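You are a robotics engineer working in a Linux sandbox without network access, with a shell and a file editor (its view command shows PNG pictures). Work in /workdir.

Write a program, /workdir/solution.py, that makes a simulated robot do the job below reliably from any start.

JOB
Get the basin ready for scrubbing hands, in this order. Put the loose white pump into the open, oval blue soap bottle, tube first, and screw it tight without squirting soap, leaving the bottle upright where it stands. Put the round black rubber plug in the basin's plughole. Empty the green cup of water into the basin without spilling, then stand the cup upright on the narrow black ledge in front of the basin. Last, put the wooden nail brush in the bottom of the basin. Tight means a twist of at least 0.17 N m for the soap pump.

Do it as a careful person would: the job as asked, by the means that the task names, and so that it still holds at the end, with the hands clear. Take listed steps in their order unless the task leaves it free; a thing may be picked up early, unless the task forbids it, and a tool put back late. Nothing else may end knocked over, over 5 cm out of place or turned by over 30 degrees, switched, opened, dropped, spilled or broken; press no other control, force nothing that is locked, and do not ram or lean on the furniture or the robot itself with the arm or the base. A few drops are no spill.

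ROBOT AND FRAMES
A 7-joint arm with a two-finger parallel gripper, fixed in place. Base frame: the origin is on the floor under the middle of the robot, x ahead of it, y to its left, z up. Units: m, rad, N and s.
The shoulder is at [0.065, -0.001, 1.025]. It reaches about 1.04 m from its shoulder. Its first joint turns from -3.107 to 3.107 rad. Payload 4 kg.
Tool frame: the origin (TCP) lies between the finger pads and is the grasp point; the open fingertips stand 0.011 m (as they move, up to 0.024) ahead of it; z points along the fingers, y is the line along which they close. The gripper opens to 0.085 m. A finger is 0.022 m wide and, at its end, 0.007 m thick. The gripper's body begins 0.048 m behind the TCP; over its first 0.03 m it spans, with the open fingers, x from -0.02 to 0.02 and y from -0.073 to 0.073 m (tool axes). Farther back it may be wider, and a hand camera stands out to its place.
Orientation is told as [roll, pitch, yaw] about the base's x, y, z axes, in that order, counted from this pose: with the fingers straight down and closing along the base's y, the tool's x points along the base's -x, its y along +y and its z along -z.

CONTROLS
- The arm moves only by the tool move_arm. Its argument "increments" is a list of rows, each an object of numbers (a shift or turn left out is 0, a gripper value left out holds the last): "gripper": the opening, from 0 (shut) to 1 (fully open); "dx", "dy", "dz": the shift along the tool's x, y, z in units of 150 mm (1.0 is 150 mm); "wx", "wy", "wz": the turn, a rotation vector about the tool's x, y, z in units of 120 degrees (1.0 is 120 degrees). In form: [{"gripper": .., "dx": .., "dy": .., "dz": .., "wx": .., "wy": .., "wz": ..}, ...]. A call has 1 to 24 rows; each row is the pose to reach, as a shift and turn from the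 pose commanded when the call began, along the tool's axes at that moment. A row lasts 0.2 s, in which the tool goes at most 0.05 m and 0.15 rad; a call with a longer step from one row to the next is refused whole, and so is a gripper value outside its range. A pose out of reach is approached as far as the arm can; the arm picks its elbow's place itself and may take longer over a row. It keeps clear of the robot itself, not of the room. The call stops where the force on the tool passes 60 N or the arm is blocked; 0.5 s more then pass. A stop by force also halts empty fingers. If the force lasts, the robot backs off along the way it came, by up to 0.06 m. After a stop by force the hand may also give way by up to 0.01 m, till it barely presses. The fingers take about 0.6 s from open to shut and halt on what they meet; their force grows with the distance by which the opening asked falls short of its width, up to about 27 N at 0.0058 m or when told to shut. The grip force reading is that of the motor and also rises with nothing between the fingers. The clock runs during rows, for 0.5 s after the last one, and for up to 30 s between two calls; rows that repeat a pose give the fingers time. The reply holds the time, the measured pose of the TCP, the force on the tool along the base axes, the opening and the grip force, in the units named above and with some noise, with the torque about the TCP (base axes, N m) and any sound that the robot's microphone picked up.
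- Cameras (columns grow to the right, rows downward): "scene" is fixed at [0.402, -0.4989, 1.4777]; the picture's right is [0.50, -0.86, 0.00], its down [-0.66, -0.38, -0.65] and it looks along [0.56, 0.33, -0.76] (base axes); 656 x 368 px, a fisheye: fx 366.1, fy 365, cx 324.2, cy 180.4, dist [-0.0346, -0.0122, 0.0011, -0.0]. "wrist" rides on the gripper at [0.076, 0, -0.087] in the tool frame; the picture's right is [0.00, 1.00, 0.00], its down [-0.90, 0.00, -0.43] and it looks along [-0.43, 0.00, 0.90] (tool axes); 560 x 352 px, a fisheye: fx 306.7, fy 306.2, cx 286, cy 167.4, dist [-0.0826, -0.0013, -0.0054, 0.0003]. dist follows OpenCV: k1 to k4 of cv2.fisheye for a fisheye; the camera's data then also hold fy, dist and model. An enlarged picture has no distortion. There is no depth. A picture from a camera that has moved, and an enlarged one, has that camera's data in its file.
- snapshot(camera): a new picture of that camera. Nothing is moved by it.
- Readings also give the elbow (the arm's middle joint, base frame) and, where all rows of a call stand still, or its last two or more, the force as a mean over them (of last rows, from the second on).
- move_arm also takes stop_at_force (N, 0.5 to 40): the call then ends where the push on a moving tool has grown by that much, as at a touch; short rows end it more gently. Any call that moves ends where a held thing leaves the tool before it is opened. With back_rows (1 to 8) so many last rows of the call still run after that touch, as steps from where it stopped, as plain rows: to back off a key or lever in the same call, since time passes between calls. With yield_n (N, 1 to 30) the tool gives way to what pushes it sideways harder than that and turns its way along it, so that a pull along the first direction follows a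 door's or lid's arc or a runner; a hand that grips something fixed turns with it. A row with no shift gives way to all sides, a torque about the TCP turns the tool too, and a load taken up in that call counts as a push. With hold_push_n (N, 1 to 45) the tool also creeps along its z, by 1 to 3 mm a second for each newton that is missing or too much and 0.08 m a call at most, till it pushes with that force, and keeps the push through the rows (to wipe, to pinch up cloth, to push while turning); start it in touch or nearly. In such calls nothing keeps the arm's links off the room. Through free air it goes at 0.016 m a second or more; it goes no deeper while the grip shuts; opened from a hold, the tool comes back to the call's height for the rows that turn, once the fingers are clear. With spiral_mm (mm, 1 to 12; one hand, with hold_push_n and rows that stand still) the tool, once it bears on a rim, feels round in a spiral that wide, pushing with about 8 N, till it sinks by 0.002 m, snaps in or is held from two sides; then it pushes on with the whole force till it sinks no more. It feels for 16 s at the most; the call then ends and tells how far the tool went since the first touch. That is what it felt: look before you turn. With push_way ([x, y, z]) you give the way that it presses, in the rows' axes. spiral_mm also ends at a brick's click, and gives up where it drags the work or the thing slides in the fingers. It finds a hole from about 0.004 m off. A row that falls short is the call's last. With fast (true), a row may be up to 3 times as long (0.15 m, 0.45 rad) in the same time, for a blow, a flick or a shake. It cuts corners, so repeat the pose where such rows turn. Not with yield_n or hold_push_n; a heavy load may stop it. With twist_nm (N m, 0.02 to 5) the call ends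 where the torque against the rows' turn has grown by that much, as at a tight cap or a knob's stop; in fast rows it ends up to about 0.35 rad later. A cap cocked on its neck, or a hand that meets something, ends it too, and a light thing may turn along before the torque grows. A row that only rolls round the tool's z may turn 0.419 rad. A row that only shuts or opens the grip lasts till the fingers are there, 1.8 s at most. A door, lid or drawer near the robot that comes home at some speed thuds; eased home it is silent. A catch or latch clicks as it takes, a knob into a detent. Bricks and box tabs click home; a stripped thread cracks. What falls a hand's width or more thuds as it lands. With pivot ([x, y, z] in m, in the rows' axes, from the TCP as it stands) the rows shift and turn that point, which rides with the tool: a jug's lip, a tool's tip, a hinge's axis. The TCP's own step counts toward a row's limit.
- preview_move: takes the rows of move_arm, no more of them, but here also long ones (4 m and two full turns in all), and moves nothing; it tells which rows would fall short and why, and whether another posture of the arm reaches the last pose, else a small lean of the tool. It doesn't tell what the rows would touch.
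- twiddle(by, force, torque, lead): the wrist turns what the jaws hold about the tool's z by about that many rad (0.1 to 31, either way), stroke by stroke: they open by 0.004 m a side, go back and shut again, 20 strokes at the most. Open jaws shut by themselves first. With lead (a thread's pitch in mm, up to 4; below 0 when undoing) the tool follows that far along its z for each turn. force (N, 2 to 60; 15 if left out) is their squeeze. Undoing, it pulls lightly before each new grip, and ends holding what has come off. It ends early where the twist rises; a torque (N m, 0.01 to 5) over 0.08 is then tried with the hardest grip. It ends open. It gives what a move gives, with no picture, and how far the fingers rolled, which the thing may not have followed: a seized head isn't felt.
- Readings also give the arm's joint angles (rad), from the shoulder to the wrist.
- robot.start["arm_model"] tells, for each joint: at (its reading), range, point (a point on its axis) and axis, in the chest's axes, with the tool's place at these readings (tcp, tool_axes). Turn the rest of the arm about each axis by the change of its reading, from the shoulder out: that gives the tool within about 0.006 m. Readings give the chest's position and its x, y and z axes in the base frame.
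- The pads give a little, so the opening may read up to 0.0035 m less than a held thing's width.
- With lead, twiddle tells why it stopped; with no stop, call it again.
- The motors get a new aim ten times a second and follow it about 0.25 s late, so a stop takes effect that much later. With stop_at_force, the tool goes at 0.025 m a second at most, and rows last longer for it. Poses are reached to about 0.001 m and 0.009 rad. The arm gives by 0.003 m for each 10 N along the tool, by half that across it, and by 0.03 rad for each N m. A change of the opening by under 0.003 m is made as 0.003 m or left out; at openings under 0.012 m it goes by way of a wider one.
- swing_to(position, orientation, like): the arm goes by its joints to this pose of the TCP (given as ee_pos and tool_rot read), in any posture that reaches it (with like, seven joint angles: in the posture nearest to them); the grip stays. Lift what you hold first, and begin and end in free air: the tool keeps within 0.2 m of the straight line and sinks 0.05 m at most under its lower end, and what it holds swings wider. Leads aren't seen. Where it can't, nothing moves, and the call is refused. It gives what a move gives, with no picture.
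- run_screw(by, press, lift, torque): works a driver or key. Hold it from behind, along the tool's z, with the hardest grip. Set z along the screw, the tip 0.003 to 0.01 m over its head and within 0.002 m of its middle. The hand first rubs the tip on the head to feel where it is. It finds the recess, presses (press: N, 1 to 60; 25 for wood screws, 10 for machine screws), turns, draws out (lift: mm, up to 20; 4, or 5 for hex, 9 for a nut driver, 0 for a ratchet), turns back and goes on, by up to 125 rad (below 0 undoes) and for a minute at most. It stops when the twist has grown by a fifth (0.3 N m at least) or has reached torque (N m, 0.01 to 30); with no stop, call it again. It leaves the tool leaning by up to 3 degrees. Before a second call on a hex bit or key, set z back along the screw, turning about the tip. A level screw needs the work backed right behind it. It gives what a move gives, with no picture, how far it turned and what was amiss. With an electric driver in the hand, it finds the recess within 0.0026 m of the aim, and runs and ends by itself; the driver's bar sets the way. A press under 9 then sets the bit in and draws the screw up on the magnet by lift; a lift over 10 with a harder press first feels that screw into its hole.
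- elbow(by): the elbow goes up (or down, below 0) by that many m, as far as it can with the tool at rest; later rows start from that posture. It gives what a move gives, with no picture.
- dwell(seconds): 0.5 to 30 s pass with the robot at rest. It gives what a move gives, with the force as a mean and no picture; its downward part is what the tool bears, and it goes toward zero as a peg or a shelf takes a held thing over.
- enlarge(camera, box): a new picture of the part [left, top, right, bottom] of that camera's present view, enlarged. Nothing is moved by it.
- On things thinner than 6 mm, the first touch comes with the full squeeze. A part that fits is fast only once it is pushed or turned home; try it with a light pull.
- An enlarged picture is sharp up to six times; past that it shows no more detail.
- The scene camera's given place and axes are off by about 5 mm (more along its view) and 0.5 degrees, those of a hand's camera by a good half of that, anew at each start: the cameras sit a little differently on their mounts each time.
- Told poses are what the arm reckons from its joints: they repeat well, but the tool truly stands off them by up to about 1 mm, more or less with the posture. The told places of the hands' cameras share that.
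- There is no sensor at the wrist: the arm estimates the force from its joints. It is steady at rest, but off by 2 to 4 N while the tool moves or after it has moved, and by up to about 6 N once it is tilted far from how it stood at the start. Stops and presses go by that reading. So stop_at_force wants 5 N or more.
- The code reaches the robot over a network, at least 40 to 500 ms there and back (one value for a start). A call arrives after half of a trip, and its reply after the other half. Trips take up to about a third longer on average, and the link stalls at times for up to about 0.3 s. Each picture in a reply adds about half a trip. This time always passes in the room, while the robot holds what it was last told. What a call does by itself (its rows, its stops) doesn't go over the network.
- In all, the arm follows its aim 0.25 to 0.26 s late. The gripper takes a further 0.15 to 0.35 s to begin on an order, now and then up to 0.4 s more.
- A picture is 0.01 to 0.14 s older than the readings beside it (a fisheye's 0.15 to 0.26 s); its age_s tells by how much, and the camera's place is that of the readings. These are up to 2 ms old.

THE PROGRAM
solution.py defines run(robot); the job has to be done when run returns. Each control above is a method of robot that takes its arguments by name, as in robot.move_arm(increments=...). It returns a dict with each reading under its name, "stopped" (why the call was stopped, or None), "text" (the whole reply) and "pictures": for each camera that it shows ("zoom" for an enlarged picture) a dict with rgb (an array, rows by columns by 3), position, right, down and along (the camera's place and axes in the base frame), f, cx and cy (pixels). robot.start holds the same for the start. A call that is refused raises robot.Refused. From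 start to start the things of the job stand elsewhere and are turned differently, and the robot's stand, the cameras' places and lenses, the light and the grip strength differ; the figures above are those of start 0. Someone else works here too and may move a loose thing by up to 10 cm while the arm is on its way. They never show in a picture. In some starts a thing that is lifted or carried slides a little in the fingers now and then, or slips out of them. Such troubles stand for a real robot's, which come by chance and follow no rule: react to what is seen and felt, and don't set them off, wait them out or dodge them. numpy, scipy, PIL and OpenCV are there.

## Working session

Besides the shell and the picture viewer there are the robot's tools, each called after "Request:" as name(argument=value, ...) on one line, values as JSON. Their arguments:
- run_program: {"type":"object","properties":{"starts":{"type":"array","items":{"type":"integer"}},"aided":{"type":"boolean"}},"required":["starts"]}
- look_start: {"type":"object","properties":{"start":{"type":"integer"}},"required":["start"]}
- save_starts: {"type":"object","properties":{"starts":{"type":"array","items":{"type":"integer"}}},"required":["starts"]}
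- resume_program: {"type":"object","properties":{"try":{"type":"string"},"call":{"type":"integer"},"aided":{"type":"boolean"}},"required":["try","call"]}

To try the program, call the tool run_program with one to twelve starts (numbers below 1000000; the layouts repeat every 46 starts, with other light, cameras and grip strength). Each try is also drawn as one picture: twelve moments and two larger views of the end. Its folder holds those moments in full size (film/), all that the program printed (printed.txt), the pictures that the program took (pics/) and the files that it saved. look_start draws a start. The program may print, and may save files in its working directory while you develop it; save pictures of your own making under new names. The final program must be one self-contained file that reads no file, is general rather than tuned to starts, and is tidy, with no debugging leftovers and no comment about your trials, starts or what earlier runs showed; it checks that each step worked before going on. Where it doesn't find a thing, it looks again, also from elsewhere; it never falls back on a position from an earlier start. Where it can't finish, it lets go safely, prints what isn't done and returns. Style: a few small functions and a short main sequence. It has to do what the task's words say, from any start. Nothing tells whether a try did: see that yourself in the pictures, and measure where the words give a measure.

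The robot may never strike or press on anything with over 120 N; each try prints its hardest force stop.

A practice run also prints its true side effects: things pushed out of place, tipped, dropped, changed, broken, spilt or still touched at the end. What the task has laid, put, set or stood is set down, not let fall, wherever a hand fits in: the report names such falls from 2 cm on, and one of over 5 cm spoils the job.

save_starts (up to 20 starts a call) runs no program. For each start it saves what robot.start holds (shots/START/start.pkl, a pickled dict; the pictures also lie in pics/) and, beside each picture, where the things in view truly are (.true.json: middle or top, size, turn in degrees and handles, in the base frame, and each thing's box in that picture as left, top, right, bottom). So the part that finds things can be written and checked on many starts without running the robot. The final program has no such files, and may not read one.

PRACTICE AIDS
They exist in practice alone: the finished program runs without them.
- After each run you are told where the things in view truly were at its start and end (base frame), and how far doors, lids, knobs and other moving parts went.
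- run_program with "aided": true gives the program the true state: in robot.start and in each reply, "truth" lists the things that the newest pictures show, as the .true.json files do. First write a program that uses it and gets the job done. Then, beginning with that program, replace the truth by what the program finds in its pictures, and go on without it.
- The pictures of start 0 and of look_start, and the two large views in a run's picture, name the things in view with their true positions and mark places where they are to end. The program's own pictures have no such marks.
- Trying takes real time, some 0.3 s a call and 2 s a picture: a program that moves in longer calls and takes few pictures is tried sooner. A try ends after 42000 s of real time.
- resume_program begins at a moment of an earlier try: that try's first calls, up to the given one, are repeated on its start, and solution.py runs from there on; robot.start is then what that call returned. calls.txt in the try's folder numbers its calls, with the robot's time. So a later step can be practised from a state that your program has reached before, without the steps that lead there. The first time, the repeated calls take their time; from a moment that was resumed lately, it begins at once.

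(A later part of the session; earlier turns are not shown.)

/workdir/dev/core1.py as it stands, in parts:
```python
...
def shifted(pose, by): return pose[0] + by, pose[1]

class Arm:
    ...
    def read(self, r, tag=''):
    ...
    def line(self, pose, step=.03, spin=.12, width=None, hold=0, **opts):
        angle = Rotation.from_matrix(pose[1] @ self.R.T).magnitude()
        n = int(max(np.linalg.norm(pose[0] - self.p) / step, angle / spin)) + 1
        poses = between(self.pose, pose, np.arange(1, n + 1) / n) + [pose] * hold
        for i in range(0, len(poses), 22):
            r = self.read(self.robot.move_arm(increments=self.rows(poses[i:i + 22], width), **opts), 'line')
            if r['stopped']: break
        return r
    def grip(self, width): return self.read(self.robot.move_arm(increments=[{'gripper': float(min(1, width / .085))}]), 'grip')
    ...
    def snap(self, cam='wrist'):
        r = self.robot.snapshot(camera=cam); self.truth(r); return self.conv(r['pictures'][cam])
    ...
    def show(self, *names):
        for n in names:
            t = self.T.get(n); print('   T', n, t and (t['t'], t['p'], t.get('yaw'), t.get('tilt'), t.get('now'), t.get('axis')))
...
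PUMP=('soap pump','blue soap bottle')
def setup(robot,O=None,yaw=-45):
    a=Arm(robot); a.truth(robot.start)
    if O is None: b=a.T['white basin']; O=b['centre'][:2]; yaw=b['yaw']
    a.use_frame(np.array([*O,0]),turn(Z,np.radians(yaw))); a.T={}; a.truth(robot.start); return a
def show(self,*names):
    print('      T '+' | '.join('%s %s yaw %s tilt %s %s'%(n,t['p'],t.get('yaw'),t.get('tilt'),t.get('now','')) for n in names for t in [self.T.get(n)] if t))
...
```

View /workdir/dev/m.png

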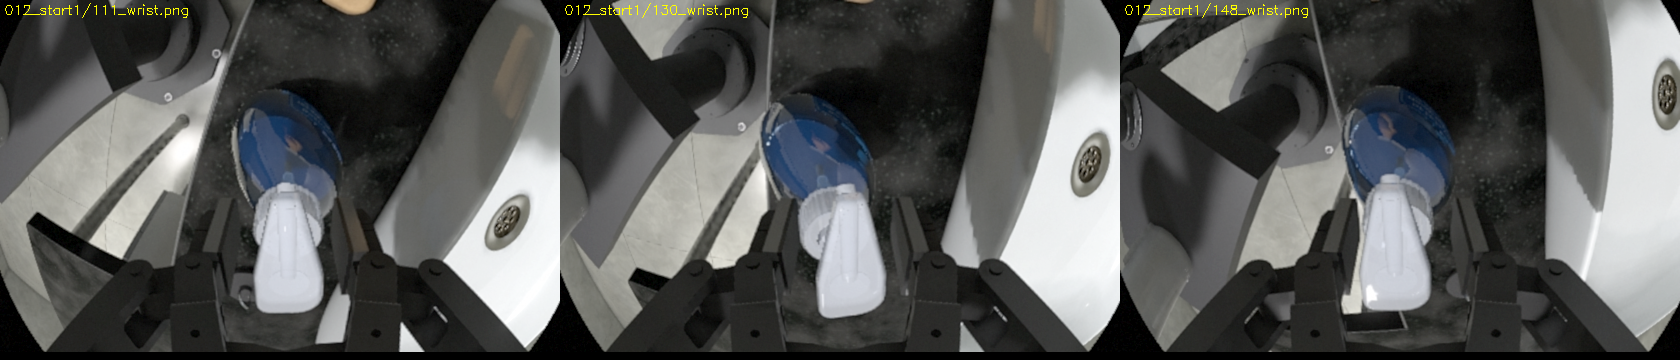

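Request:
run_program(starts=[1,2,3,4,5,6,7,8,9,10,11,12])

```text
start 1: the program ran to its end; ended at 3 s after 2 calls; force stops 0; side effects: none; picture: runs/013_start1/film.png
truly, at the start (base frame, m): blue soap bottle middle [0.254, 0.334, 0.805], turned -51.0 degrees; rubber basin plug middle [0.39, 0.233, 0.763], turned -177.0 degrees; plughole top [0.419, 0.514, 0.772], turned -45.0 degrees; plastic cup middle [0.598, -0.011, 0.794], turned 35.0 degrees; white basin middle [0.421, 0.52, 0.808], turned -45.0 degrees; basin ledge top [0.249, 0.348, 0.744], turned -45.0 degrees; nail brush middle [0.153, 0.439, 0.761], turned -49.0 degrees; basin top [0.421, 0.52, 0.78], turned -45.0 degrees; soap pump head middle [0.328, 0.243, 0.755], slid to -0.0 (shut 0.0, open 0.011); soap pump middle [0.3, 0.32, 0.758], turned 26.0 degrees
truly, at the end (base frame, m): blue soap bottle middle [0.254, 0.334, 0.805], turned -51.0 degrees; rubber basin plug middle [0.39, 0.233, 0.763], turned -177.0 degrees; plughole top [0.419, 0.514, 0.772], turned -45.0 degrees; plastic cup middle [0.598, -0.011, 0.794], turned 35.0 degrees; white basin middle [0.421, 0.52, 0.808], turned -45.0 degrees; basin ledge top [0.249, 0.348, 0.744], turned -45.0 degrees; nail brush middle [0.153, 0.439, 0.761], turned -49.0 degrees; basin top [0.421, 0.52, 0.78], turned -45.0 degrees; soap pump head middle [0.328, 0.243, 0.755], slid to -0.0 (shut 0.0, open 0.011); soap pump middle [0.3, 0.32, 0.758], turned 26.0 degrees; spare pump head middle [0.688, -0.092, 0.895], slid to -0.0 (shut 0.0, open 0.011)
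truly, parts that move: soap pump head slides from 0 (shut) to 11 (open) mm: -0 at the start, -0 to -0 on the way, -0 at the end; spare pump head slides from 0 (shut) to 11 (open) mm: -0 at the start, -0 to -0 on the way, -0 at the end
GRIP 21.6 0.0

start 2: the program ran to its end; ended at 3 s after 2 calls; force stops 0; side effects: none; picture: runs/013_start2/film.png
truly, at the start (base frame, m): blue soap bottle middle [0.37, -0.289, 0.805], turned -141.0 degrees; rubber basin plug middle [0.296, -0.461, 0.763], turned 56.0 degrees; plughole top [0.55, -0.455, 0.772], turned -135.0 degrees; plastic cup middle [0.002, -0.36, 0.794], turned -120.0 degrees; white basin middle [0.556, -0.457, 0.808], turned -135.0 degrees; nail brush middle [0.541, -0.179, 0.761], turned 97.0 degrees; basin top [0.556, -0.457, 0.78], turned -135.0 degrees; soap pump head middle [0.278, -0.364, 0.755], slid to -0.0 (shut 0.0, open 0.011); soap pump middle [0.356, -0.335, 0.758], turned -64.0 degrees
truly, at the end (base frame, m): blue soap bottle middle [0.37, -0.289, 0.805], turned -141.0 degrees; rubber basin plug middle [0.296, -0.461, 0.763], turned 56.0 degrees; plughole top [0.55, -0.455, 0.772], turned -135.0 degrees; plastic cup middle [0.002, -0.36, 0.794], turned -120.0 degrees; white basin middle [0.556, -0.457, 0.808], turned -135.0 degrees; nail brush middle [0.541, -0.179, 0.761], turned 97.0 degrees; basin top [0.556, -0.457, 0.78], turned -135.0 degrees; soap pump head middle [0.278, -0.364, 0.755], slid to -0.0 (shut 0.0, open 0.011); soap pump middle [0.356, -0.335, 0.758], turned -64.0 degrees
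truly, parts that move: soap pump head slides from 0 (shut) to 11 (open) mm: -0 at the start, -0 to -0 on the way, -0 at the end
GRIP 33.0 0.0

start 3: the program ran to its end; ended at 3 s after 2 calls; force stops 0; side effects: none; picture: runs/013_start3/film.png
truly, at the start (base frame, m): blue soap bottle middle [0.36, 0.37, 0.805], turned -51.0 degrees; rubber basin plug middle [0.478, 0.219, 0.763], turned -129.0 degrees; plughole top [0.525, 0.55, 0.772], turned -45.0 degrees; plastic cup middle [0.655, 0.06, 0.794], turned 67.0 degrees; white basin middle [0.527, 0.556, 0.808], turned -45.0 degrees; basin ledge top [0.355, 0.383, 0.744], turned -45.0 degrees; nail brush middle [0.238, 0.452, 0.761], turned 116.0 degrees; basin top [0.527, 0.556, 0.78], turned -45.0 degrees
truly, at the end (base frame, m): blue soap bottle middle [0.36, 0.37, 0.805], turned -51.0 degrees; rubber basin plug middle [0.478, 0.219, 0.763], turned -129.0 degrees; plughole top [0.525, 0.55, 0.772], turned -45.0 degrees; plastic cup middle [0.655, 0.06, 0.794], turned 67.0 degrees; white basin middle [0.527, 0.556, 0.808], turned -45.0 degrees; basin ledge top [0.355, 0.383, 0.744], turned -45.0 degrees; nail brush middle [0.238, 0.452, 0.761], turned 116.0 degrees; basin top [0.527, 0.556, 0.78], turned -45.0 degrees
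GRIP 34.4 0.0

start 4: the program ran to its end; ended at 3 s after 2 calls; force stops 0; side effects: none; picture: runs/013_start4/film.png
truly, at the start (base frame, m): blue soap bottle middle [0.324, 0.405, 0.805], turned -51.0 degrees; rubber basin plug middle [0.497, 0.277, 0.763], turned 145.0 degrees; plughole top [0.49, 0.585, 0.772], turned -45.0 degrees; plastic cup middle [0.608, 0.328, 0.794], turned -93.0 degrees; white basin middle [0.492, 0.591, 0.808], turned -45.0 degrees; basin ledge top [0.319, 0.419, 0.744], turned -45.0 degrees; nail brush middle [0.239, 0.482, 0.761], turned -160.0 degrees; basin top [0.492, 0.591, 0.78], turned -45.0 degrees
truly, at the end (base frame, m): blue soap bottle middle [0.324, 0.405, 0.805], turned -51.0 degrees; rubber basin plug middle [0.497, 0.277, 0.763], turned 145.0 degrees; plughole top [0.49, 0.585, 0.772], turned -45.0 degrees; plastic cup middle [0.608, 0.328, 0.794], turned -93.0 degrees; white basin middle [0.492, 0.591, 0.808], turned -45.0 degrees; basin ledge top [0.319, 0.419, 0.744], turned -45.0 degrees; nail brush middle [0.239, 0.482, 0.761], turned -160.0 degrees; basin top [0.492, 0.591, 0.78], turned -45.0 degrees
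GRIP 28.2 0.0

start 5: the program ran to its end; ended at 2 s after 2 calls; force stops 0; side effects: none; picture: runs/013_start5/film.png
truly, at the start (base frame, m): blue soap bottle middle [0.324, 0.335, 0.805], turned -51.0 degrees; rubber basin plug middle [0.452, 0.209, 0.763], turned 6.0 degrees; plughole top [0.49, 0.514, 0.772], turned -45.0 degrees; plastic cup middle [0.638, 0.048, 0.794], turned -146.0 degrees; white basin middle [0.492, 0.521, 0.808], turned -45.0 degrees; basin ledge top [0.319, 0.348, 0.744], turned -45.0 degrees; nail brush middle [0.223, 0.422, 0.761], turned 151.0 degrees; basin top [0.492, 0.521, 0.78], turned -45.0 degrees
truly, at the end (base frame, m): blue soap bottle middle [0.324, 0.335, 0.805], turned -51.0 degrees; rubber basin plug middle [0.452, 0.209, 0.763], turned 6.0 degrees; plughole top [0.49, 0.514, 0.772], turned -45.0 degrees; plastic cup middle [0.638, 0.048, 0.794], turned -146.0 degrees; white basin middle [0.492, 0.521, 0.808], turned -45.0 degrees; basin ledge top [0.319, 0.348, 0.744], turned -45.0 degrees; nail brush middle [0.223, 0.422, 0.761], turned 151.0 degrees; basin top [0.492, 0.521, 0.78], turned -45.0 degrees
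GRIP 25.1 0.0

start 6: the program ran to its end; ended at 3 s after 2 calls; force stops 0; side effects: none; picture: runs/013_start6/film.png
truly, at the start (base frame, m): blue soap bottle middle [0.289, 0.441, 0.805], turned -51.0 degrees; rubber basin plug middle [0.401, 0.296, 0.763], turned -152.0 degrees; plughole top [0.454, 0.62, 0.772], turned -45.0 degrees; plastic cup middle [0.554, 0.321, 0.794], turned 95.0 degrees; white basin middle [0.457, 0.627, 0.808], turned -45.0 degrees; nail brush middle [0.232, 0.516, 0.761], turned -150.0 degrees; basin top [0.457, 0.627, 0.78], turned -45.0 degrees
truly, at the end (base frame, m): blue soap bottle middle [0.289, 0.441, 0.805], turned -51.0 degrees; rubber basin plug middle [0.401, 0.296, 0.763], turned -152.0 degrees; plughole top [0.454, 0.62, 0.772], turned -45.0 degrees; plastic cup middle [0.554, 0.321, 0.794], turned 95.0 degrees; white basin middle [0.457, 0.627, 0.808], turned -45.0 degrees; nail brush middle [0.232, 0.516, 0.761], turned -150.0 degrees; basin top [0.457, 0.627, 0.78], turned -45.0 degrees
GRIP 36.1 0.0

start 7: the program ran to its end; ended at 3 s after 2 calls; force stops 0; side effects: none; picture: runs/013_start7/film.png
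truly, at the start (base frame, m): blue soap bottle middle [0.416, 0.057, 0.805], turned -96.0 degrees; rubber basin plug middle [0.445, -0.155, 0.763], turned 58.0 degrees; plughole top [0.66, 0.067, 0.772], turned -90.0 degrees; plastic cup middle [0.287, -0.342, 0.794], turned 73.0 degrees; white basin middle [0.666, 0.07, 0.808], turned -90.0 degrees; nail brush middle [0.458, 0.297, 0.761], turned -138.0 degrees; basin top [0.666, 0.07, 0.78], turned -90.0 degrees; tap knob middle [0.769, 0.066, 1.034], turned to 0.0 degrees (shut 0.0, open 90.0)
truly, at the end (base frame, m): blue soap bottle middle [0.416, 0.057, 0.805], turned -96.0 degrees; rubber basin plug middle [0.445, -0.155, 0.763], turned 58.0 degrees; plughole top [0.66, 0.067, 0.772], turned -90.0 degrees; plastic cup middle [0.287, -0.342, 0.794], turned 73.0 degrees; white basin middle [0.666, 0.07, 0.808], turned -90.0 degrees; nail brush middle [0.458, 0.297, 0.761], turned -138.0 degrees; basin top [0.666, 0.07, 0.78], turned -90.0 degrees; tap knob middle [0.769, 0.066, 1.034], turned to 0.0 degrees (shut 0.0, open 90.0)
truly, parts that move: tap knob turns from 0 (shut) to 90 (open) degrees: 0 at the start, 0 to 0 on the way, 0 at the end
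GRIP 30.7 0.0

start 8: the program ran to its end; ended at 3 s after 2 calls; force stops 0; side effects: none; picture: runs/013_start8/film.png
truly, at the start (base frame, m): blue soap bottle middle [0.254, 0.405, 0.805], turned -51.0 degrees; rubber basin plug middle [0.382, 0.256, 0.763], turned 143.0 degrees; plughole top [0.419, 0.585, 0.772], turned -45.0 degrees; plastic cup middle [0.436, 0.115, 0.794], turned -37.0 degrees; white basin middle [0.421, 0.591, 0.808], turned -45.0 degrees; nail brush middle [0.17, 0.499, 0.761], turned -34.0 degrees; basin top [0.421, 0.591, 0.78], turned -45.0 degrees; soap pump head middle [0.328, 0.314, 0.755], slid to -0.0 (shut 0.0, open 0.011); soap pump middle [0.299, 0.391, 0.758], turned 26.0 degrees
truly, at the end (base frame, m): blue soap bottle middle [0.254, 0.405, 0.805], turned -51.0 degrees; rubber basin plug middle [0.382, 0.256, 0.763], turned 143.0 degrees; plughole top [0.419, 0.585, 0.772], turned -45.0 degrees; plastic cup middle [0.436, 0.115, 0.794], turned -37.0 degrees; white basin middle [0.421, 0.591, 0.808], turned -45.0 degrees; nail brush middle [0.17, 0.499, 0.761], turned -34.0 degrees; basin top [0.421, 0.591, 0.78], turned -45.0 degrees; soap pump head middle [0.328, 0.314, 0.755], slid to -0.0 (shut 0.0, open 0.011); soap pump middle [0.299, 0.391, 0.758], turned 26.0 degrees
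truly, parts that move: soap pump head slides from 0 (shut) to 11 (open) mm: -0 at the start, -0 to -0 on the way, -0 at the end
GRIP 16.8 0.0

start 9: the program ran to its end; ended at 2 s after 2 calls; force stops 0; side effects: none; picture: runs/013_start9/film.png
truly, at the start (base frame, m): blue soap bottle middle [0.289, 0.37, 0.805], turned -51.0 degrees; rubber basin plug middle [0.416, 0.209, 0.763], turned -164.0 degrees; plughole top [0.454, 0.55, 0.772], turned -45.0 degrees; plastic cup middle [0.56, 0.135, 0.794], turned 143.0 degrees; white basin middle [0.457, 0.556, 0.808], turned -45.0 degrees; basin ledge top [0.284, 0.383, 0.744], turned -45.0 degrees; nail brush middle [0.155, 0.562, 0.761], turned 58.0 degrees; basin top [0.457, 0.556, 0.78], turned -45.0 degrees; soap pump middle [0.335, 0.356, 0.758], turned 26.0 degrees; soap pump head middle [0.364, 0.278, 0.755], slid to -0.0 (shut 0.0, open 0.011); tap knob middle [0.532, 0.626, 1.034], turned to 0.0 degrees (shut 0.0, open 90.0)
truly, at the end (base frame, m): blue soap bottle middle [0.289, 0.37, 0.805], turned -51.0 degrees; rubber basin plug middle [0.416, 0.209, 0.763], turned -164.0 degrees; plughole top [0.454, 0.55, 0.772], turned -45.0 degrees; plastic cup middle [0.56, 0.135, 0.794], turned 143.0 degrees; white basin middle [0.457, 0.556, 0.808], turned -45.0 degrees; basin ledge top [0.284, 0.383, 0.744], turned -45.0 degrees; nail brush middle [0.155, 0.562, 0.761], turned 58.0 degrees; basin top [0.457, 0.556, 0.78], turned -45.0 degrees; soap pump middle [0.335, 0.356, 0.758], turned 26.0 degrees; soap pump head middle [0.364, 0.278, 0.755], slid to -0.0 (shut 0.0, open 0.011); tap knob middle [0.532, 0.626, 1.034], turned to 0.0 degrees (shut 0.0, open 90.0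)
truly, parts that move: soap pump head slides from 0 (shut) to 11 (open) mm: -0 at the start, -0 to -0 on the way, -0 at the end; tap knob turns from 0 (shut) to 90 (open) degrees: 0 at the start, 0 to 0 on the way, 0 at the end
GRIP 25.5 0.0

start 10: the program ran to its end; ended at 3 s after 2 calls; force stops 0; side effects: none; picture: runs/013_start10/film.png
truly, at the start (base frame, m): blue soap bottle middle [0.289, 0.37, 0.805], turned -51.0 degrees; rubber basin plug middle [0.436, 0.265, 0.763], turned 87.0 degrees; plughole top [0.454, 0.55, 0.772], turned -45.0 degrees; plastic cup middle [0.521, -0.016, 0.794], turned -26.0 degrees; white basin middle [0.457, 0.556, 0.808], turned -45.0 degrees; basin ledge top [0.284, 0.383, 0.744], turned -45.0 degrees; nail brush middle [0.143, 0.564, 0.761], turned 118.0 degrees; basin top [0.457, 0.556, 0.78], turned -45.0 degrees
truly, at the end (base frame, m): blue soap bottle middle [0.289, 0.37, 0.805], turned -51.0 degrees; rubber basin plug middle [0.436, 0.265, 0.763], turned 87.0 degrees; plughole top [0.454, 0.55, 0.772], turned -45.0 degrees; plastic cup middle [0.521, -0.016, 0.794], turned -26.0 degrees; white basin middle [0.457, 0.556, 0.808], turned -45.0 degrees; basin ledge top [0.284, 0.383, 0.744], turned -45.0 degrees; nail brush middle [0.143, 0.564, 0.761], turned 118.0 degrees; basin top [0.457, 0.556, 0.78], turned -45.0 degrees
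GRIP 29.5 0.0

start 11: the program ran to its end; ended at 3 s after 2 calls; force stops 0; side effects: none; picture: runs/013_start11/film.png
truly, at the start (base frame, m): blue soap bottle middle [0.289, 0.299, 0.805], turned -51.0 degrees; rubber basin plug middle [0.454, 0.208, 0.763], turned 68.0 degrees; plughole top [0.454, 0.479, 0.772], turned -45.0 degrees; plastic cup middle [0.51, -0.051, 0.794], turned 67.0 degrees; white basin middle [0.457, 0.485, 0.808], turned -45.0 degrees; basin ledge top [0.284, 0.313, 0.744], turned -45.0 degrees; nail brush middle [0.13, 0.446, 0.761], turned 84.0 degrees; basin top [0.457, 0.485, 0.78], turned -45.0 degrees; tap knob middle [0.532, 0.555, 1.034], turned to 0.0 degrees (shut 0.0, open 90.0); soap pump middle [0.335, 0.285, 0.758], turned 26.0 degrees; soap pump head middle [0.364, 0.208, 0.755], slid to -0.0 (shut 0.0, open 0.011)
truly, at the end (base frame, m): blue soap bottle middle [0.289, 0.299, 0.805], turned -51.0 degrees; rubber basin plug middle [0.454, 0.208, 0.763], turned 68.0 degrees; plughole top [0.454, 0.479, 0.772], turned -45.0 degrees; plastic cup middle [0.51, -0.051, 0.794], turned 67.0 degrees; white basin middle [0.457, 0.485, 0.808], turned -45.0 degrees; basin ledge top [0.284, 0.313, 0.744], turned -45.0 degrees; nail brush middle [0.13, 0.446, 0.761], turned 84.0 degrees; basin top [0.457, 0.485, 0.78], turned -45.0 degrees; tap knob middle [0.532, 0.555, 1.034], turned to 0.0 degrees (shut 0.0, open 90.0); soap pump middle [0.335, 0.285, 0.758], turned 26.0 degrees; soap pump head middle [0.364, 0.208, 0.755], slid to -0.0 (shut 0.0, open 0.011)
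truly, parts that move: tap knob turns from 0 (shut) to 90 (open) degrees: 0 at the start, 0 to 0 on the way, 0 at the end; soap pump head slides from 0 (shut) to 11 (open) mm: -0 at the start, -0 to -0 on the way, -0 at the end
GRIP 29.6 0.0

start 12: the program ran to its end; ended at 3 s after 2 calls; force stops 0; side effects: none; picture: runs/013_start12/film.png
truly, at the start (base frame, m): blue soap bottle middle [0.289, 0.37, 0.805], turned -51.0 degrees; rubber basin plug middle [0.384, 0.235, 0.763], turned -152.0 degrees; plughole top [0.455, 0.549, 0.772], turned -45.0 degrees; plastic cup middle [0.423, 0.079, 0.794], turned -152.0 degrees; white basin middle [0.457, 0.556, 0.808], turned -45.0 degrees; nail brush middle [0.136, 0.523, 0.761], turned 107.0 degrees; basin top [0.457, 0.556, 0.78], turned -45.0 degrees
truly, at the end (base frame, m): blue soap bottle middle [0.289, 0.37, 0.805], turned -51.0 degrees; rubber basin plug middle [0.384, 0.235, 0.763], turned -152.0 degrees; plughole top [0.455, 0.549, 0.772], turned -45.0 degrees; plastic cup middle [0.423, 0.079, 0.794], turned -152.0 degrees; white basin middle [0.457, 0.556, 0.808], turned -45.0 degrees; nail brush middle [0.136, 0.523, 0.761], turned 107.0 degrees; basin top [0.457, 0.556, 0.78], turned -45.0 degrees
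GRIP 19.4 0.0
```

```bash
cd /workdir; grep -E " 1(30|35|40|49|64|90|9[1-5])\.[0-9] s" runs/012_start1/calls.txt
cat > dev/e5.py <<'E'
def run(robot):
    a=setup(robot,(.421,.520))
    c=a.snap(); a.show(*PUMP)
    a.read(robot.dwell(seconds=15),'dw'); c=a.snap(); a.show(*PUMP)
    a.read(robot.dwell(seconds=25),'dw'); c=a.snap(); a.show(*PUMP)
    a.grip(.04); c=a.snap(); a.show(*PUMP)
    a.line(shifted(a.pose,.01*Z)); c=a.snap(); a.show(*PUMP)
E
cat dev/core1.py dev/e5.py > solution.py
```

```text
93 130.9 s move_arm
96 135.8 s dwell
97 140.4 s dwell
98 149.1 s dwell
99 164.8 s dwell
100 190.4 s dwell
101 192.1 s move_arm
102 193.2 s move_arm
103 193.3 s snapshot
104 194.3 s move_arm
105 195.8 s move_arm
```

```bash
cd /workdir && ls -la . dev && cat dev/core1.py
```

```text
.:
total 40
drwxr-xr-x  7 agent agent 4096 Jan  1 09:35 .
drwxr-xr-x 22 root  root  4096 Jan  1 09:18 ..
drwxr-xr-x  2 agent agent 4096 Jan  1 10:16 dev
drwxr-xr-x  2 agent agent 4096 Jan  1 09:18 pics
drwxr-xr-x 23 agent agent 4096 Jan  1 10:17 runs
drwxr-xr-x 50 agent agent 4096 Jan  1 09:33 shots
-rw-r--r--  1 agent agent 8542 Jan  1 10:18 solution.py
drwxr-xr-x  3 agent agent 4096 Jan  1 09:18 start0

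dev:
total 19704
drwxr-xr-x 2 agent agent    4096 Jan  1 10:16 .
drwxr-xr-x 7 agent agent    4096 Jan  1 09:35 ..
-rw-r--r-- 1 agent agent    8225 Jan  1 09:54 core1.py
-rw-r--r-- 1 agent agent     996 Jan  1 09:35 e1.py
-rw-r--r-- 1 agent agent    1168 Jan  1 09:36 e2.py
-rw-r--r-- 1 agent agent    1693 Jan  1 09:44 e3.py
-rw-r--r-- 1 agent agent     942 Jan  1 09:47 e4.py
-rw-r--r-- 1 agent agent     317 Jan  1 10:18 e5.py
-rw-r--r-- 1 agent agent     126 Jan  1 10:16 e6.py
-rwxr-xr-x 1 agent agent     208 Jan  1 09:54 last.sh
-rw-r--r-- 1 agent agent    5098 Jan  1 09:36 lib0.py
-rw-r--r-- 1 agent agent  849919 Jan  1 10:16 m.png
-rw-r--r-- 1 agent agent 3188963 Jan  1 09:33 m_scene0.png
-rw-r--r-- 1 agent agent 3177673 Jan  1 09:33 m_scene1.png
-rw-r--r-- 1 agent agent 3124920 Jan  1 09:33 m_scene2.png
-rw-r--r-- 1 agent agent 3269457 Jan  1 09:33 m_wrist0.png
-rw-r--r-- 1 agent agent 3173053 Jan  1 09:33 m_wrist1.png
-rw-r--r-- 1 agent agent 3293767 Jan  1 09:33 m_wrist2.png
-rw-r--r-- 1 agent agent    1085 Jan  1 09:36 mont.py
-rw-r--r-- 1 agent agent    1295 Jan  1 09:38 pic.py
-rw-r--r-- 1 agent agent     707 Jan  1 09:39 room.py
-rw-r--r-- 1 agent agent     369 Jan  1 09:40 room2.py
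-rw-r--r-- 1 agent agent     510 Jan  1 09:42 t1.py
-rw-r--r-- 1 agent agent     812 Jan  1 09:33 tab.py
-rw-r--r-- 1 agent agent    1338 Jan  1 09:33 tab2.py
import numpy as np, cv2, pickle, time
from scipy.spatial.transform import Rotation
np.set_printoptions(precision=4,suppress=True,linewidth=200)
X, Y, Z = np.eye(3)
FINGERS_DOWN = np.diag([-1., 1., -1.])
TOP, RIM = .744, .873
def unit(v): return np.asarray(v, float) / np.linalg.norm(v)
def turn(axis, angle): return Rotation.from_rotvec(np.asarray(axis, float) * angle).as_matrix()
def heading(a): return np.array([np.cos(a), np.sin(a), 0.])
def axes(z, x):
    z = unit(z); x = unit(x - z * np.dot(z, x)); return np.c_[x, np.cross(z, x), z]
def between(a, b, shares):
    w = Rotation.from_matrix(b[1] @ a[1].T).as_rotvec()
    return [(a[0] + (b[0] - a[0]) * s, turn(w, s) @ a[1]) for s in shares]
def shifted(pose, by): return pose[0] + by, pose[1]

class Arm:
    def __init__(self, robot):
        self.robot = robot; self.reply = robot.start
        self.use_frame(np.zeros(3), np.eye(3))
    def use_frame(self, origin, basis):
        self.origin, self.basis = origin, basis
        start = self.robot.start; model = start['arm_model']
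        chest = basis.T @ np.transpose(start['chest axes']); at = basis.T @ (start['chest position'] - origin)
        self.zero, self.limits = np.array(model['at']), np.array(model['range'])
        self.points = model['point'] @ chest.T + at
        self.shafts = np.array([unit(chest @ a) for a in model['axis']])
        self.tool = chest @ model['tcp'] + at, Rotation.from_matrix(chest @ np.transpose(model['tool_axes'])).as_matrix()
        self.read(self.reply)
    def read(self, r, tag=''):
        self.reply = r
        self.p = self.basis.T @ (r['ee_pos'] - self.origin)
        self.R = self.basis.T @ Rotation.from_euler('xyz', r['tool_rot']).as_matrix() @ FINGERS_DOWN
        self.q = np.array(r['joint angles']); self.width = r['gripper_width']
        self.force = self.basis.T @ r['wrist_force']; self.moment=self.basis.T @ r['moment']
        if tag:
            extra=[l for l in r['text'].split('\n') if l.split(':')[0] not in('t','ee_pos','tool_rot','wrist_force','moment','gripper_width','gripper_force','joint angles','elbow','chest position','chest axes',"joints allow a turn about the tool's z of",'mean force','truth')]
            print(tag,'t',r['t'],'p',self.p,'q',self.q.round(2),'F',self.force.round(1),'M',self.moment.round(2),'w',self.width,r['gripper_force'],r['stopped'] or '',extra or '')
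        return r
    @property
    def pose(self): return self.p, self.R
    def forward(self, q):
        n = len(q); R = np.tile(np.eye(3), (n, 1, 1)); t = np.zeros((n, 3)); points, shafts = np.zeros((2, n, 7, 3))
        for i in range(7):
            points[:, i], shafts[:, i] = R @ self.points[i] + t, R @ self.shafts[i]
            R = R @ Rotation.from_rotvec(np.outer(q[:, i] - self.zero[i], self.shafts[i])).as_matrix()
            t = points[:, i] - R @ self.points[i]
        return R @ self.tool[0] + t, R @ self.tool[1], points, shafts
    def inverse(self, p, R, q, rounds):
        q = q.copy(); free = [0, 1, 3, 4, 5, 6]
        for _ in range(rounds):
            at, rot, points, shafts = self.forward(q)
            miss = np.c_[p - at, .3 * Rotation.from_matrix(R @ rot.transpose(0, 2, 1)).as_rotvec()]
            size = np.linalg.norm(miss, axis=1)
            J = np.concatenate([np.cross(shafts, at[:, None] - points), .3 * shafts], axis=2)[:, free]
            step = np.linalg.solve(J @ J.transpose(0, 2, 1) + 1e-4 * np.eye(6), J @ miss[..., None])[..., 0]
            q[:, free] += step / np.maximum(1, 2 * np.abs(step).max(axis=1))[:, None]
        return q, size
    def postures(self, p, R):
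        """Elbow-up joint angles with the wrist bent down."""
        w = (p - .31 * R[:, :, 2] - self.points[1]) @ self.basis.T
        far = np.clip(np.linalg.norm(w, axis=1), .15, .73); az = np.arctan2(w[:, 1], w[:, 0])
        q = np.zeros((len(p), 7)); q[:, 0] = az
        q[:, 3] = np.arccos((far ** 2 - .42 ** 2 - .314 ** 2) / (2 * .42 * .314))
        q[:, 1] = np.arctan2(np.hypot(w[:, 0], w[:, 1]), w[:, 2]) - np.arcsin(.314 * np.sin(q[:, 3]) / far)
        _, rot, _, shafts = self.forward(q)
        e = Rotation.from_matrix(rot.transpose(0, 2, 1) @ R).as_euler('ZYZ')
        q[:, 4:] = [np.pi, 0, np.pi] + e * [-1, 1, -1]
        q, miss = self.inverse(p, R, q, 6)
        return (q + np.pi) % (2 * np.pi) - np.pi, miss
    def rows(self, poses, width=None):
        out = []
        for p, R in poses:
            shift = self.R.T @ (p - self.p) / .15
            spin = Rotation.from_matrix(self.R.T @ R).as_rotvec() / np.radians(120)
            out.append(dict(zip(('dx', 'dy', 'dz', 'wx', 'wy', 'wz'), map(float, np.r_[shift, spin]))))
            if width is not None: out[-1]['gripper'] = float(min(1, width / .085))
        return out
    def line(self, pose, step=.03, spin=.12, width=None, hold=0, **opts):
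        angle = Rotation.from_matrix(pose[1] @ self.R.T).magnitude()
        n = int(max(np.linalg.norm(pose[0] - self.p) / step, angle / spin)) + 1
        poses = between(self.pose, pose, np.arange(1, n + 1) / n) + [pose] * hold
        for i in range(0, len(poses), 22):
            r = self.read(self.robot.move_arm(increments=self.rows(poses[i:i + 22], width), **opts), 'line')
            if r['stopped']: break
        return r
    def grip(self, width): return self.read(self.robot.move_arm(increments=[{'gripper': float(min(1, width / .085))}]), 'grip')
    def swing(self, pose, q=None):
        if q is None: q, miss = self.postures(pose[0][None], pose[1][None]); q = q[0]; print('  ik', q.round(2), miss)
        rpy = Rotation.from_matrix(self.basis @ pose[1] @ FINGERS_DOWN.T).as_euler('xyz')
        return self.read(self.robot.swing_to(position=(self.basis @ pose[0] + self.origin).tolist(), orientation=rpy.tolist(), like=q.tolist()), 'swing')
    def conv(self, c):
        c = dict(c); c['position'] = self.basis.T @ (c['position'] - self.origin)
        for k in ('right', 'down', 'along'): c[k] = self.basis.T @ c[k]
        return c
    def snap(self, cam='wrist'):
        r = self.robot.snapshot(camera=cam); self.truth(r); return self.conv(r['pictures'][cam])
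    def zoom(self, c, P, rad, cam='wrist'):
        u = project(c, P)[0]; h = c['f'] * rad / np.linalg.norm(P - c['position']); H, W = c['rgb'].shape[:2]
        u = np.clip(u, 5, [W - 5, H - 5])
        return self.conv(self.robot.enlarge(camera=cam, box=[int(b) for b in (max(0, u[0] - h), max(0, u[1] - h), min(W, u[0] + h), min(H, u[1] + h))])['pictures']['zoom'])
    T = {}
    def truth(self, r, show=()):
        tr = r.get('truth') or []
        if isinstance(tr, dict): tr = tr.get('things', [])
        for t in tr:
            t = dict(t); t['p'] = self.basis.T @ (t.get('centre', t.get('top')) - self.origin); t['t'] = r.get('t')
            if 'yaw' in t: t['a'] = np.radians(t['yaw']) - np.arctan2(self.basis[1, 0], self.basis[0, 0])
            self.T[t['name']] = t
    def show(self, *names):
        for n in names:
            t = self.T.get(n); print('   T', n, t and (t['t'], t['p'], t.get('yaw'), t.get('tilt'), t.get('now'), t.get('axis')))
SG = np.array([1, 1, 1])
def project(c,P):
    P=np.atleast_2d(P)-c['position']; x,y,z=P@c['right'],P@c['down'],P@c['along']
    if c.get('model')=='fisheye':
        r=np.hypot(x,y)+1e-12; t=np.arctan2(r,z); k=c['dist']
        td=t*(1+k[0]*t**2+k[1]*t**4+k[2]*t**6+k[3]*t**8); x,y=x/r*td,y/r*td
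    else: x,y=x/z,y/z
    return np.c_[c['cx']+c['f']*x,c['cy']+c.get('fy',c['f'])*y]
CAM=np.array([.076,0,-.087]); CAMZ=np.array([-.43,0,.90])
def view_pose(P,d,dist,side):
    Rc=axes(d,side); Rt=Rc@axes(CAMZ,X).T
    return np.array(P)-unit(d)*dist-Rt@CAM,Rt
import sys, atexit
PUMP=('soap pump','blue soap bottle')
def setup(robot,O=None,yaw=-45):
    a=Arm(robot); a.truth(robot.start)
    if O is None: b=a.T['white basin']; O=b['centre'][:2]; yaw=b['yaw']
    a.use_frame(np.array([*O,0]),turn(Z,np.radians(yaw))); a.T={}; a.truth(robot.start); return a
def show(self,*names):
    print('      T '+' | '.join('%s %s yaw %s tilt %s %s'%(n,t['p'],t.get('yaw'),t.get('tilt'),t.get('now','')) for n in names for t in [self.T.get(n)] if t))
Arm.show=show
_log=open('log.txt','w',buffering=1); _print=print
def print(*a,**k): _print(*a,**k,file=_log)
```

```bash
cd /workdir && cat dev/e3.py dev/e4.py dev/e5.py; cat dev/last.sh dev/mont.py dev/pic.py dev/tab.py dev/room.py dev/t1.py
```

```text
def setup(robot):
    a=Arm(robot); a.truth(robot.start)
    b=a.T['white basin']; a.use_frame(np.array([*b['centre'][:2],0]),turn(Z,np.radians(b['yaw']))); a.T={}; a.truth(robot.start); return a
PUMP=('soap pump','soap pump head','blue soap bottle')
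def run(robot):
    a=setup(robot)
    ax=unit([-.947,.325,0]); collar=np.array([.056,-.227,.7585])-.047*ax
    th=np.radians(40); R=axes(ax*np.sin(th)-Z*np.cos(th),Z)
    G=(collar-R@[.002,0,.0135]+.001*Z,R)
    a.swing(shifted(G,-R[:,2]*.06+Z*.1)); a.line(shifted(G,-R[:,2]*.06),width=.05)
    a.line(G,step=.01,hold=1); a.grip(0); c=a.snap(); a.show(*PUMP)
    a.line(shifted(G,Z*.03-ax*.0),step=.01); a.line(shifted(G,Z*.27+.04*X))
    R1=turn(R[:,2],1.5)@R
    a.line((a.p,R1),spin=.14)
    R2=axes(heading(np.radians(215))*np.cos(th)-Z*np.sin(th),-Z)
    a.line((a.p,R2),spin=.14)
    neck=np.array([.0132,-.2498,.866])
    off=R2@[.002,0,.0135]
    a.line((neck+Z*.125-off,R2),hold=2); c=a.snap(); a.show(*PUMP)
    off=a.T['soap pump']['p']+.047*Z-a.p; print('off',R2.T@off)
    a.line((neck+Z*.025-off,R2),step=.015,hold=2); c=a.snap(); a.show(*PUMP)
    off=a.T['soap pump']['p']+.047*Z-a.p; print('off',R2.T@off)
    a.line((neck+Z*.015-off,R2),step=.015,hold=2); c=a.snap(); a.show(*PUMP)
    a.line((neck-Z*.01-off,R2),step=.003,stop_at_force=5); c=a.snap(); a.show(*PUMP); a.zoom(c,neck,.03)
    for k in range(3):
        T=turn(Z,-.45); ctr=a.p+off; off=T@off
        a.line((ctr-off,T@a.R),spin=.06,hold_push_n=6,push_way=(a.R.T@-Z).tolist()); c=a.snap(); a.show(*PUMP)
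    a.zoom(c,neck,.03)
    a.grip(.05); c=a.snap(); a.show(*PUMP); a.zoom(c,neck,.03)
    a.line(shifted(a.pose,-a.R[:,2]*.08)); c=a.snap(); a.show(*PUMP)
def run(robot):
    a=setup(robot,(.421,.520))
    ctr=np.array([.0156,-.2489,.864]); az=np.radians(112-45)+np.pi
    a.line(shifted(a.pose,Z*.1))
    az=np.radians(112-45)
    R=axes(-Z,heading(az+np.pi))
    q,_=a.postures((ctr+Z*.1)[None],R[None]); print(q)
    if q[0,6]<0: R=axes(-Z,heading(az))
    a.swing((ctr+Z*.12,R)); c=a.snap(); a.show(*PUMP)
    for stroke in range(4):
        a.line((ctr+Z*.013,R),width=.05,hold=1); a.grip(0); c=a.snap(); a.show(*PUMP)
        for k in range(4):
            r=a.line((a.p,turn(Z,-np.pi/4)@a.R),spin=.15,hold_push_n=[2,10,15,15][stroke],twist_nm=.3); c=a.snap(); a.show(*PUMP)
            if r['stopped']: break
        a.grip(.05); c=a.snap(); a.show(*PUMP)
        if r['stopped']: break
        ctr=a.T['soap pump']['p']+.047*Z
        a.line((ctr+Z*.08,a.R)); a.line((a.p,turn(Z,np.pi/2)@a.R),spin=.14); a.line((a.p,R),spin=.14)
    a.line(shifted(a.pose,Z*.1)); c=a.snap(); a.show(*PUMP)
def run(robot):
    a=setup(robot,(.421,.520))
    c=a.snap(); a.show(*PUMP)
    a.read(robot.dwell(seconds=15),'dw'); c=a.snap(); a.show(*PUMP)
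    a.read(robot.dwell(seconds=25),'dw'); c=a.snap(); a.show(*PUMP)
    a.grip(.04); c=a.snap(); a.show(*PUMP)
    a.line(shifted(a.pose,.01*Z)); c=a.snap(); a.show(*PUMP)
#!/bin/bash
cd /workdir; d=$(ls -d runs/* | tail -1); echo $d; date; f=$(find $d -name log.txt); sed 's/array(//g; s/None, //g; s/\["stopped in row.*//; s/; the commanded pose now.*//' $f | cut -c1-${1:-250}
import sys,cv2,numpy as np,glob
def mont(files,out,cols=3,W=640,H=480,gam=1.0):
    ims=[]
    for f in files:
        i=cv2.imread(f) if isinstance(f,str) else f
        s=min(W/i.shape[1],H/i.shape[0]); i=cv2.resize(i,None,fx=s,fy=s,interpolation=cv2.INTER_AREA if s<1 else cv2.INTER_CUBIC)
        if gam!=1: i=(255*(i/255.)**gam).astype(np.uint8)
        c=np.zeros((H,W,3),np.uint8); c[:i.shape[0],:i.shape[1]]=i[:H,:W]
        if isinstance(f,str): cv2.putText(c,'/'.join(f.split('/')[-3::2]),(4,14),0,.45,(0,255,255),1)
        ims.append(c)
    while len(ims)%cols: ims.append(np.zeros((H,W,3),np.uint8))
    cv2.imwrite(out,np.vstack([np.hstack(ims[k:k+cols]) for k in range(0,len(ims),cols)]))
if __name__=='__main__':
    import argparse
    p=argparse.ArgumentParser(); p.add_argument('f',nargs='+'); p.add_argument('-o',default='/workdir/dev/m.png'); p.add_argument('-c',type=int,default=3); p.add_argument('-W',type=int,default=560); p.add_argument('-H',type=int,default=400); p.add_argument('-g',type=float,default=1)
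    a=p.parse_args(); mont(a.f,a.o,a.c,a.W,a.H,a.g)
import json,cv2,numpy as np
from lib0 import *
def load(f):
    c=json.load(open(f[:-4]+'.json'))
    c={k:(np.array(v) if isinstance(v,list) else v) for k,v in c.items()}
    c['rgb']=cv2.imread(f)[:,:,::-1].copy(); return c
def ortho(c,O,ex,ey,xr,yr,res,gam=.6,grid=.01):
    xs=np.arange(xr[0],xr[1],res); ys=np.arange(yr[1],yr[0],-res)
    X,Y=np.meshgrid(xs,ys); P=np.array(O)+X.reshape(-1,1)*np.array(ex)+Y.reshape(-1,1)*np.array(ey)
    u=project(c,P).reshape(*X.shape,2).astype(np.float32)
    im=cv2.remap(c['rgb'],u[...,0],u[...,1],cv2.INTER_CUBIC)[:,:,::-1]
    im=(255*(im/255.)**gam).astype(np.uint8).copy(); g=im.copy()
    if grid:
        for x in np.arange(np.ceil(xr[0]/grid)*grid,xr[1],grid):
            k=int(round((x-xr[0])/res)); cv2.line(g,(k,0),(k,9999),(0,255,255),1)
        for y in np.arange(np.ceil(yr[0]/grid)*grid,yr[1],grid):
            k=int(round((yr[1]-y)/res)); cv2.line(g,(0,k),(9999,k),(0,255,255),1)
        im=cv2.addWeighted(im,.8,g,.2,0)
        for x in np.arange(np.ceil(xr[0]/grid/2)*grid*2,xr[1],grid*2): cv2.putText(im,'%d'%round(x*1000),(int((x-xr[0])/res)-8,10),0,.35,(0,0,255),1)
        for y in np.arange(np.ceil(yr[0]/grid/2)*grid*2,yr[1],grid*2): cv2.putText(im,'%d'%round(y*1000),(0,int((yr[1]-y)/res)+3),0,.35,(0,0,255),1)
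    return im
import pickle,json,numpy as np,os
np.set_printoptions(precision=3,suppress=True,linewidth=200)
def truth(s):
    T={}
    for c in('scene','wrist'):
        for t in json.load(open(f'/workdir/shots/{s}/pics/000_{c}.true.json'))['things']: T[t['name']]=t
    return T
if __name__=='__main__':
  names=set()
  for s in range(48):
    if not os.path.exists(f'shots/{s}'): continue
    d=pickle.load(open(f'shots/{s}/start.pkl','rb'))
    T=truth(s); names|=set(T)
    def f(n):
        if n not in T: return '-'
        t=T[n]; p=t.get('centre',t.get('top'))
        return '%.3f,%.3f,%.3f/%d'%(*p,t['yaw'])
    print(s,'ee',np.array(d['ee_pos']),'basin',f('white basin'),'bot',f('blue soap bottle'),'pump',f('soap pump'),'plug',f('rubber basin plug'),'cup',f('plastic cup'),'brush',f('nail brush'))
  print(names)
from pic import *
from mont import mont
import os; os.chdir('/workdir')
from tab import truth
def bf(s):
    b=truth(s)['white basin']; B=rz(np.radians(b['yaw'])); return np.array([*b['centre'][:2],0]),B
if __name__=='__main__':
  O,B=bf(7); c=load('shots/7/pics/000_wrist.png')
  a=ortho(c,O+[0,0,.744],B[:,0],B[:,1],(-.4,.75),(-.6,.3),.0012,.6,.05)
  O,B=bf(6); c=load('shots/6/pics/000_scene.png')
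  b=ortho(c,O+[0,0,.744],B[:,0],B[:,1],(-.4,.75),(-.6,.3),.0012,.6,.05)
  d=ortho(c,O+[0,0,.873],B[:,0],B[:,1],(-.4,.75),(-.6,.3),.0012,.6,.05)
  O,B=bf(5); c=load('shots/5/pics/000_scene.png')
  e=ortho(c,O+[0,0,.744],B[:,0],B[:,1],(-.2,.95),(-.6,.3),.0012,.6,.05)
  mont([a,b,d,e],'dev/m.png',2,960,750)
from core1 import *
from tab import truth
class Rb: pass
def arm_for(s):
    r=Rb(); r.start=pickle.load(open(f'/workdir/shots/{s}/start.pkl','rb')); a=Arm(r)
    b=truth(s)['white basin']; a.use_frame(np.array([*b['centre'][:2],0]),turn(Z,np.radians(b['yaw']))); return a
if __name__=='__main__':
    a=arm_for(1)
    q=np.array([[.3,.5,0,1.5,0,0,0]]); _,R0,_,_=a.forward(q); print(R0)
    for k in(4,5,6):
        qq=q.copy(); qq[0,k]=.3; print(Rotation.from_matrix(R0[0].T@a.forward(qq)[1][0]).as_rotvec())
```

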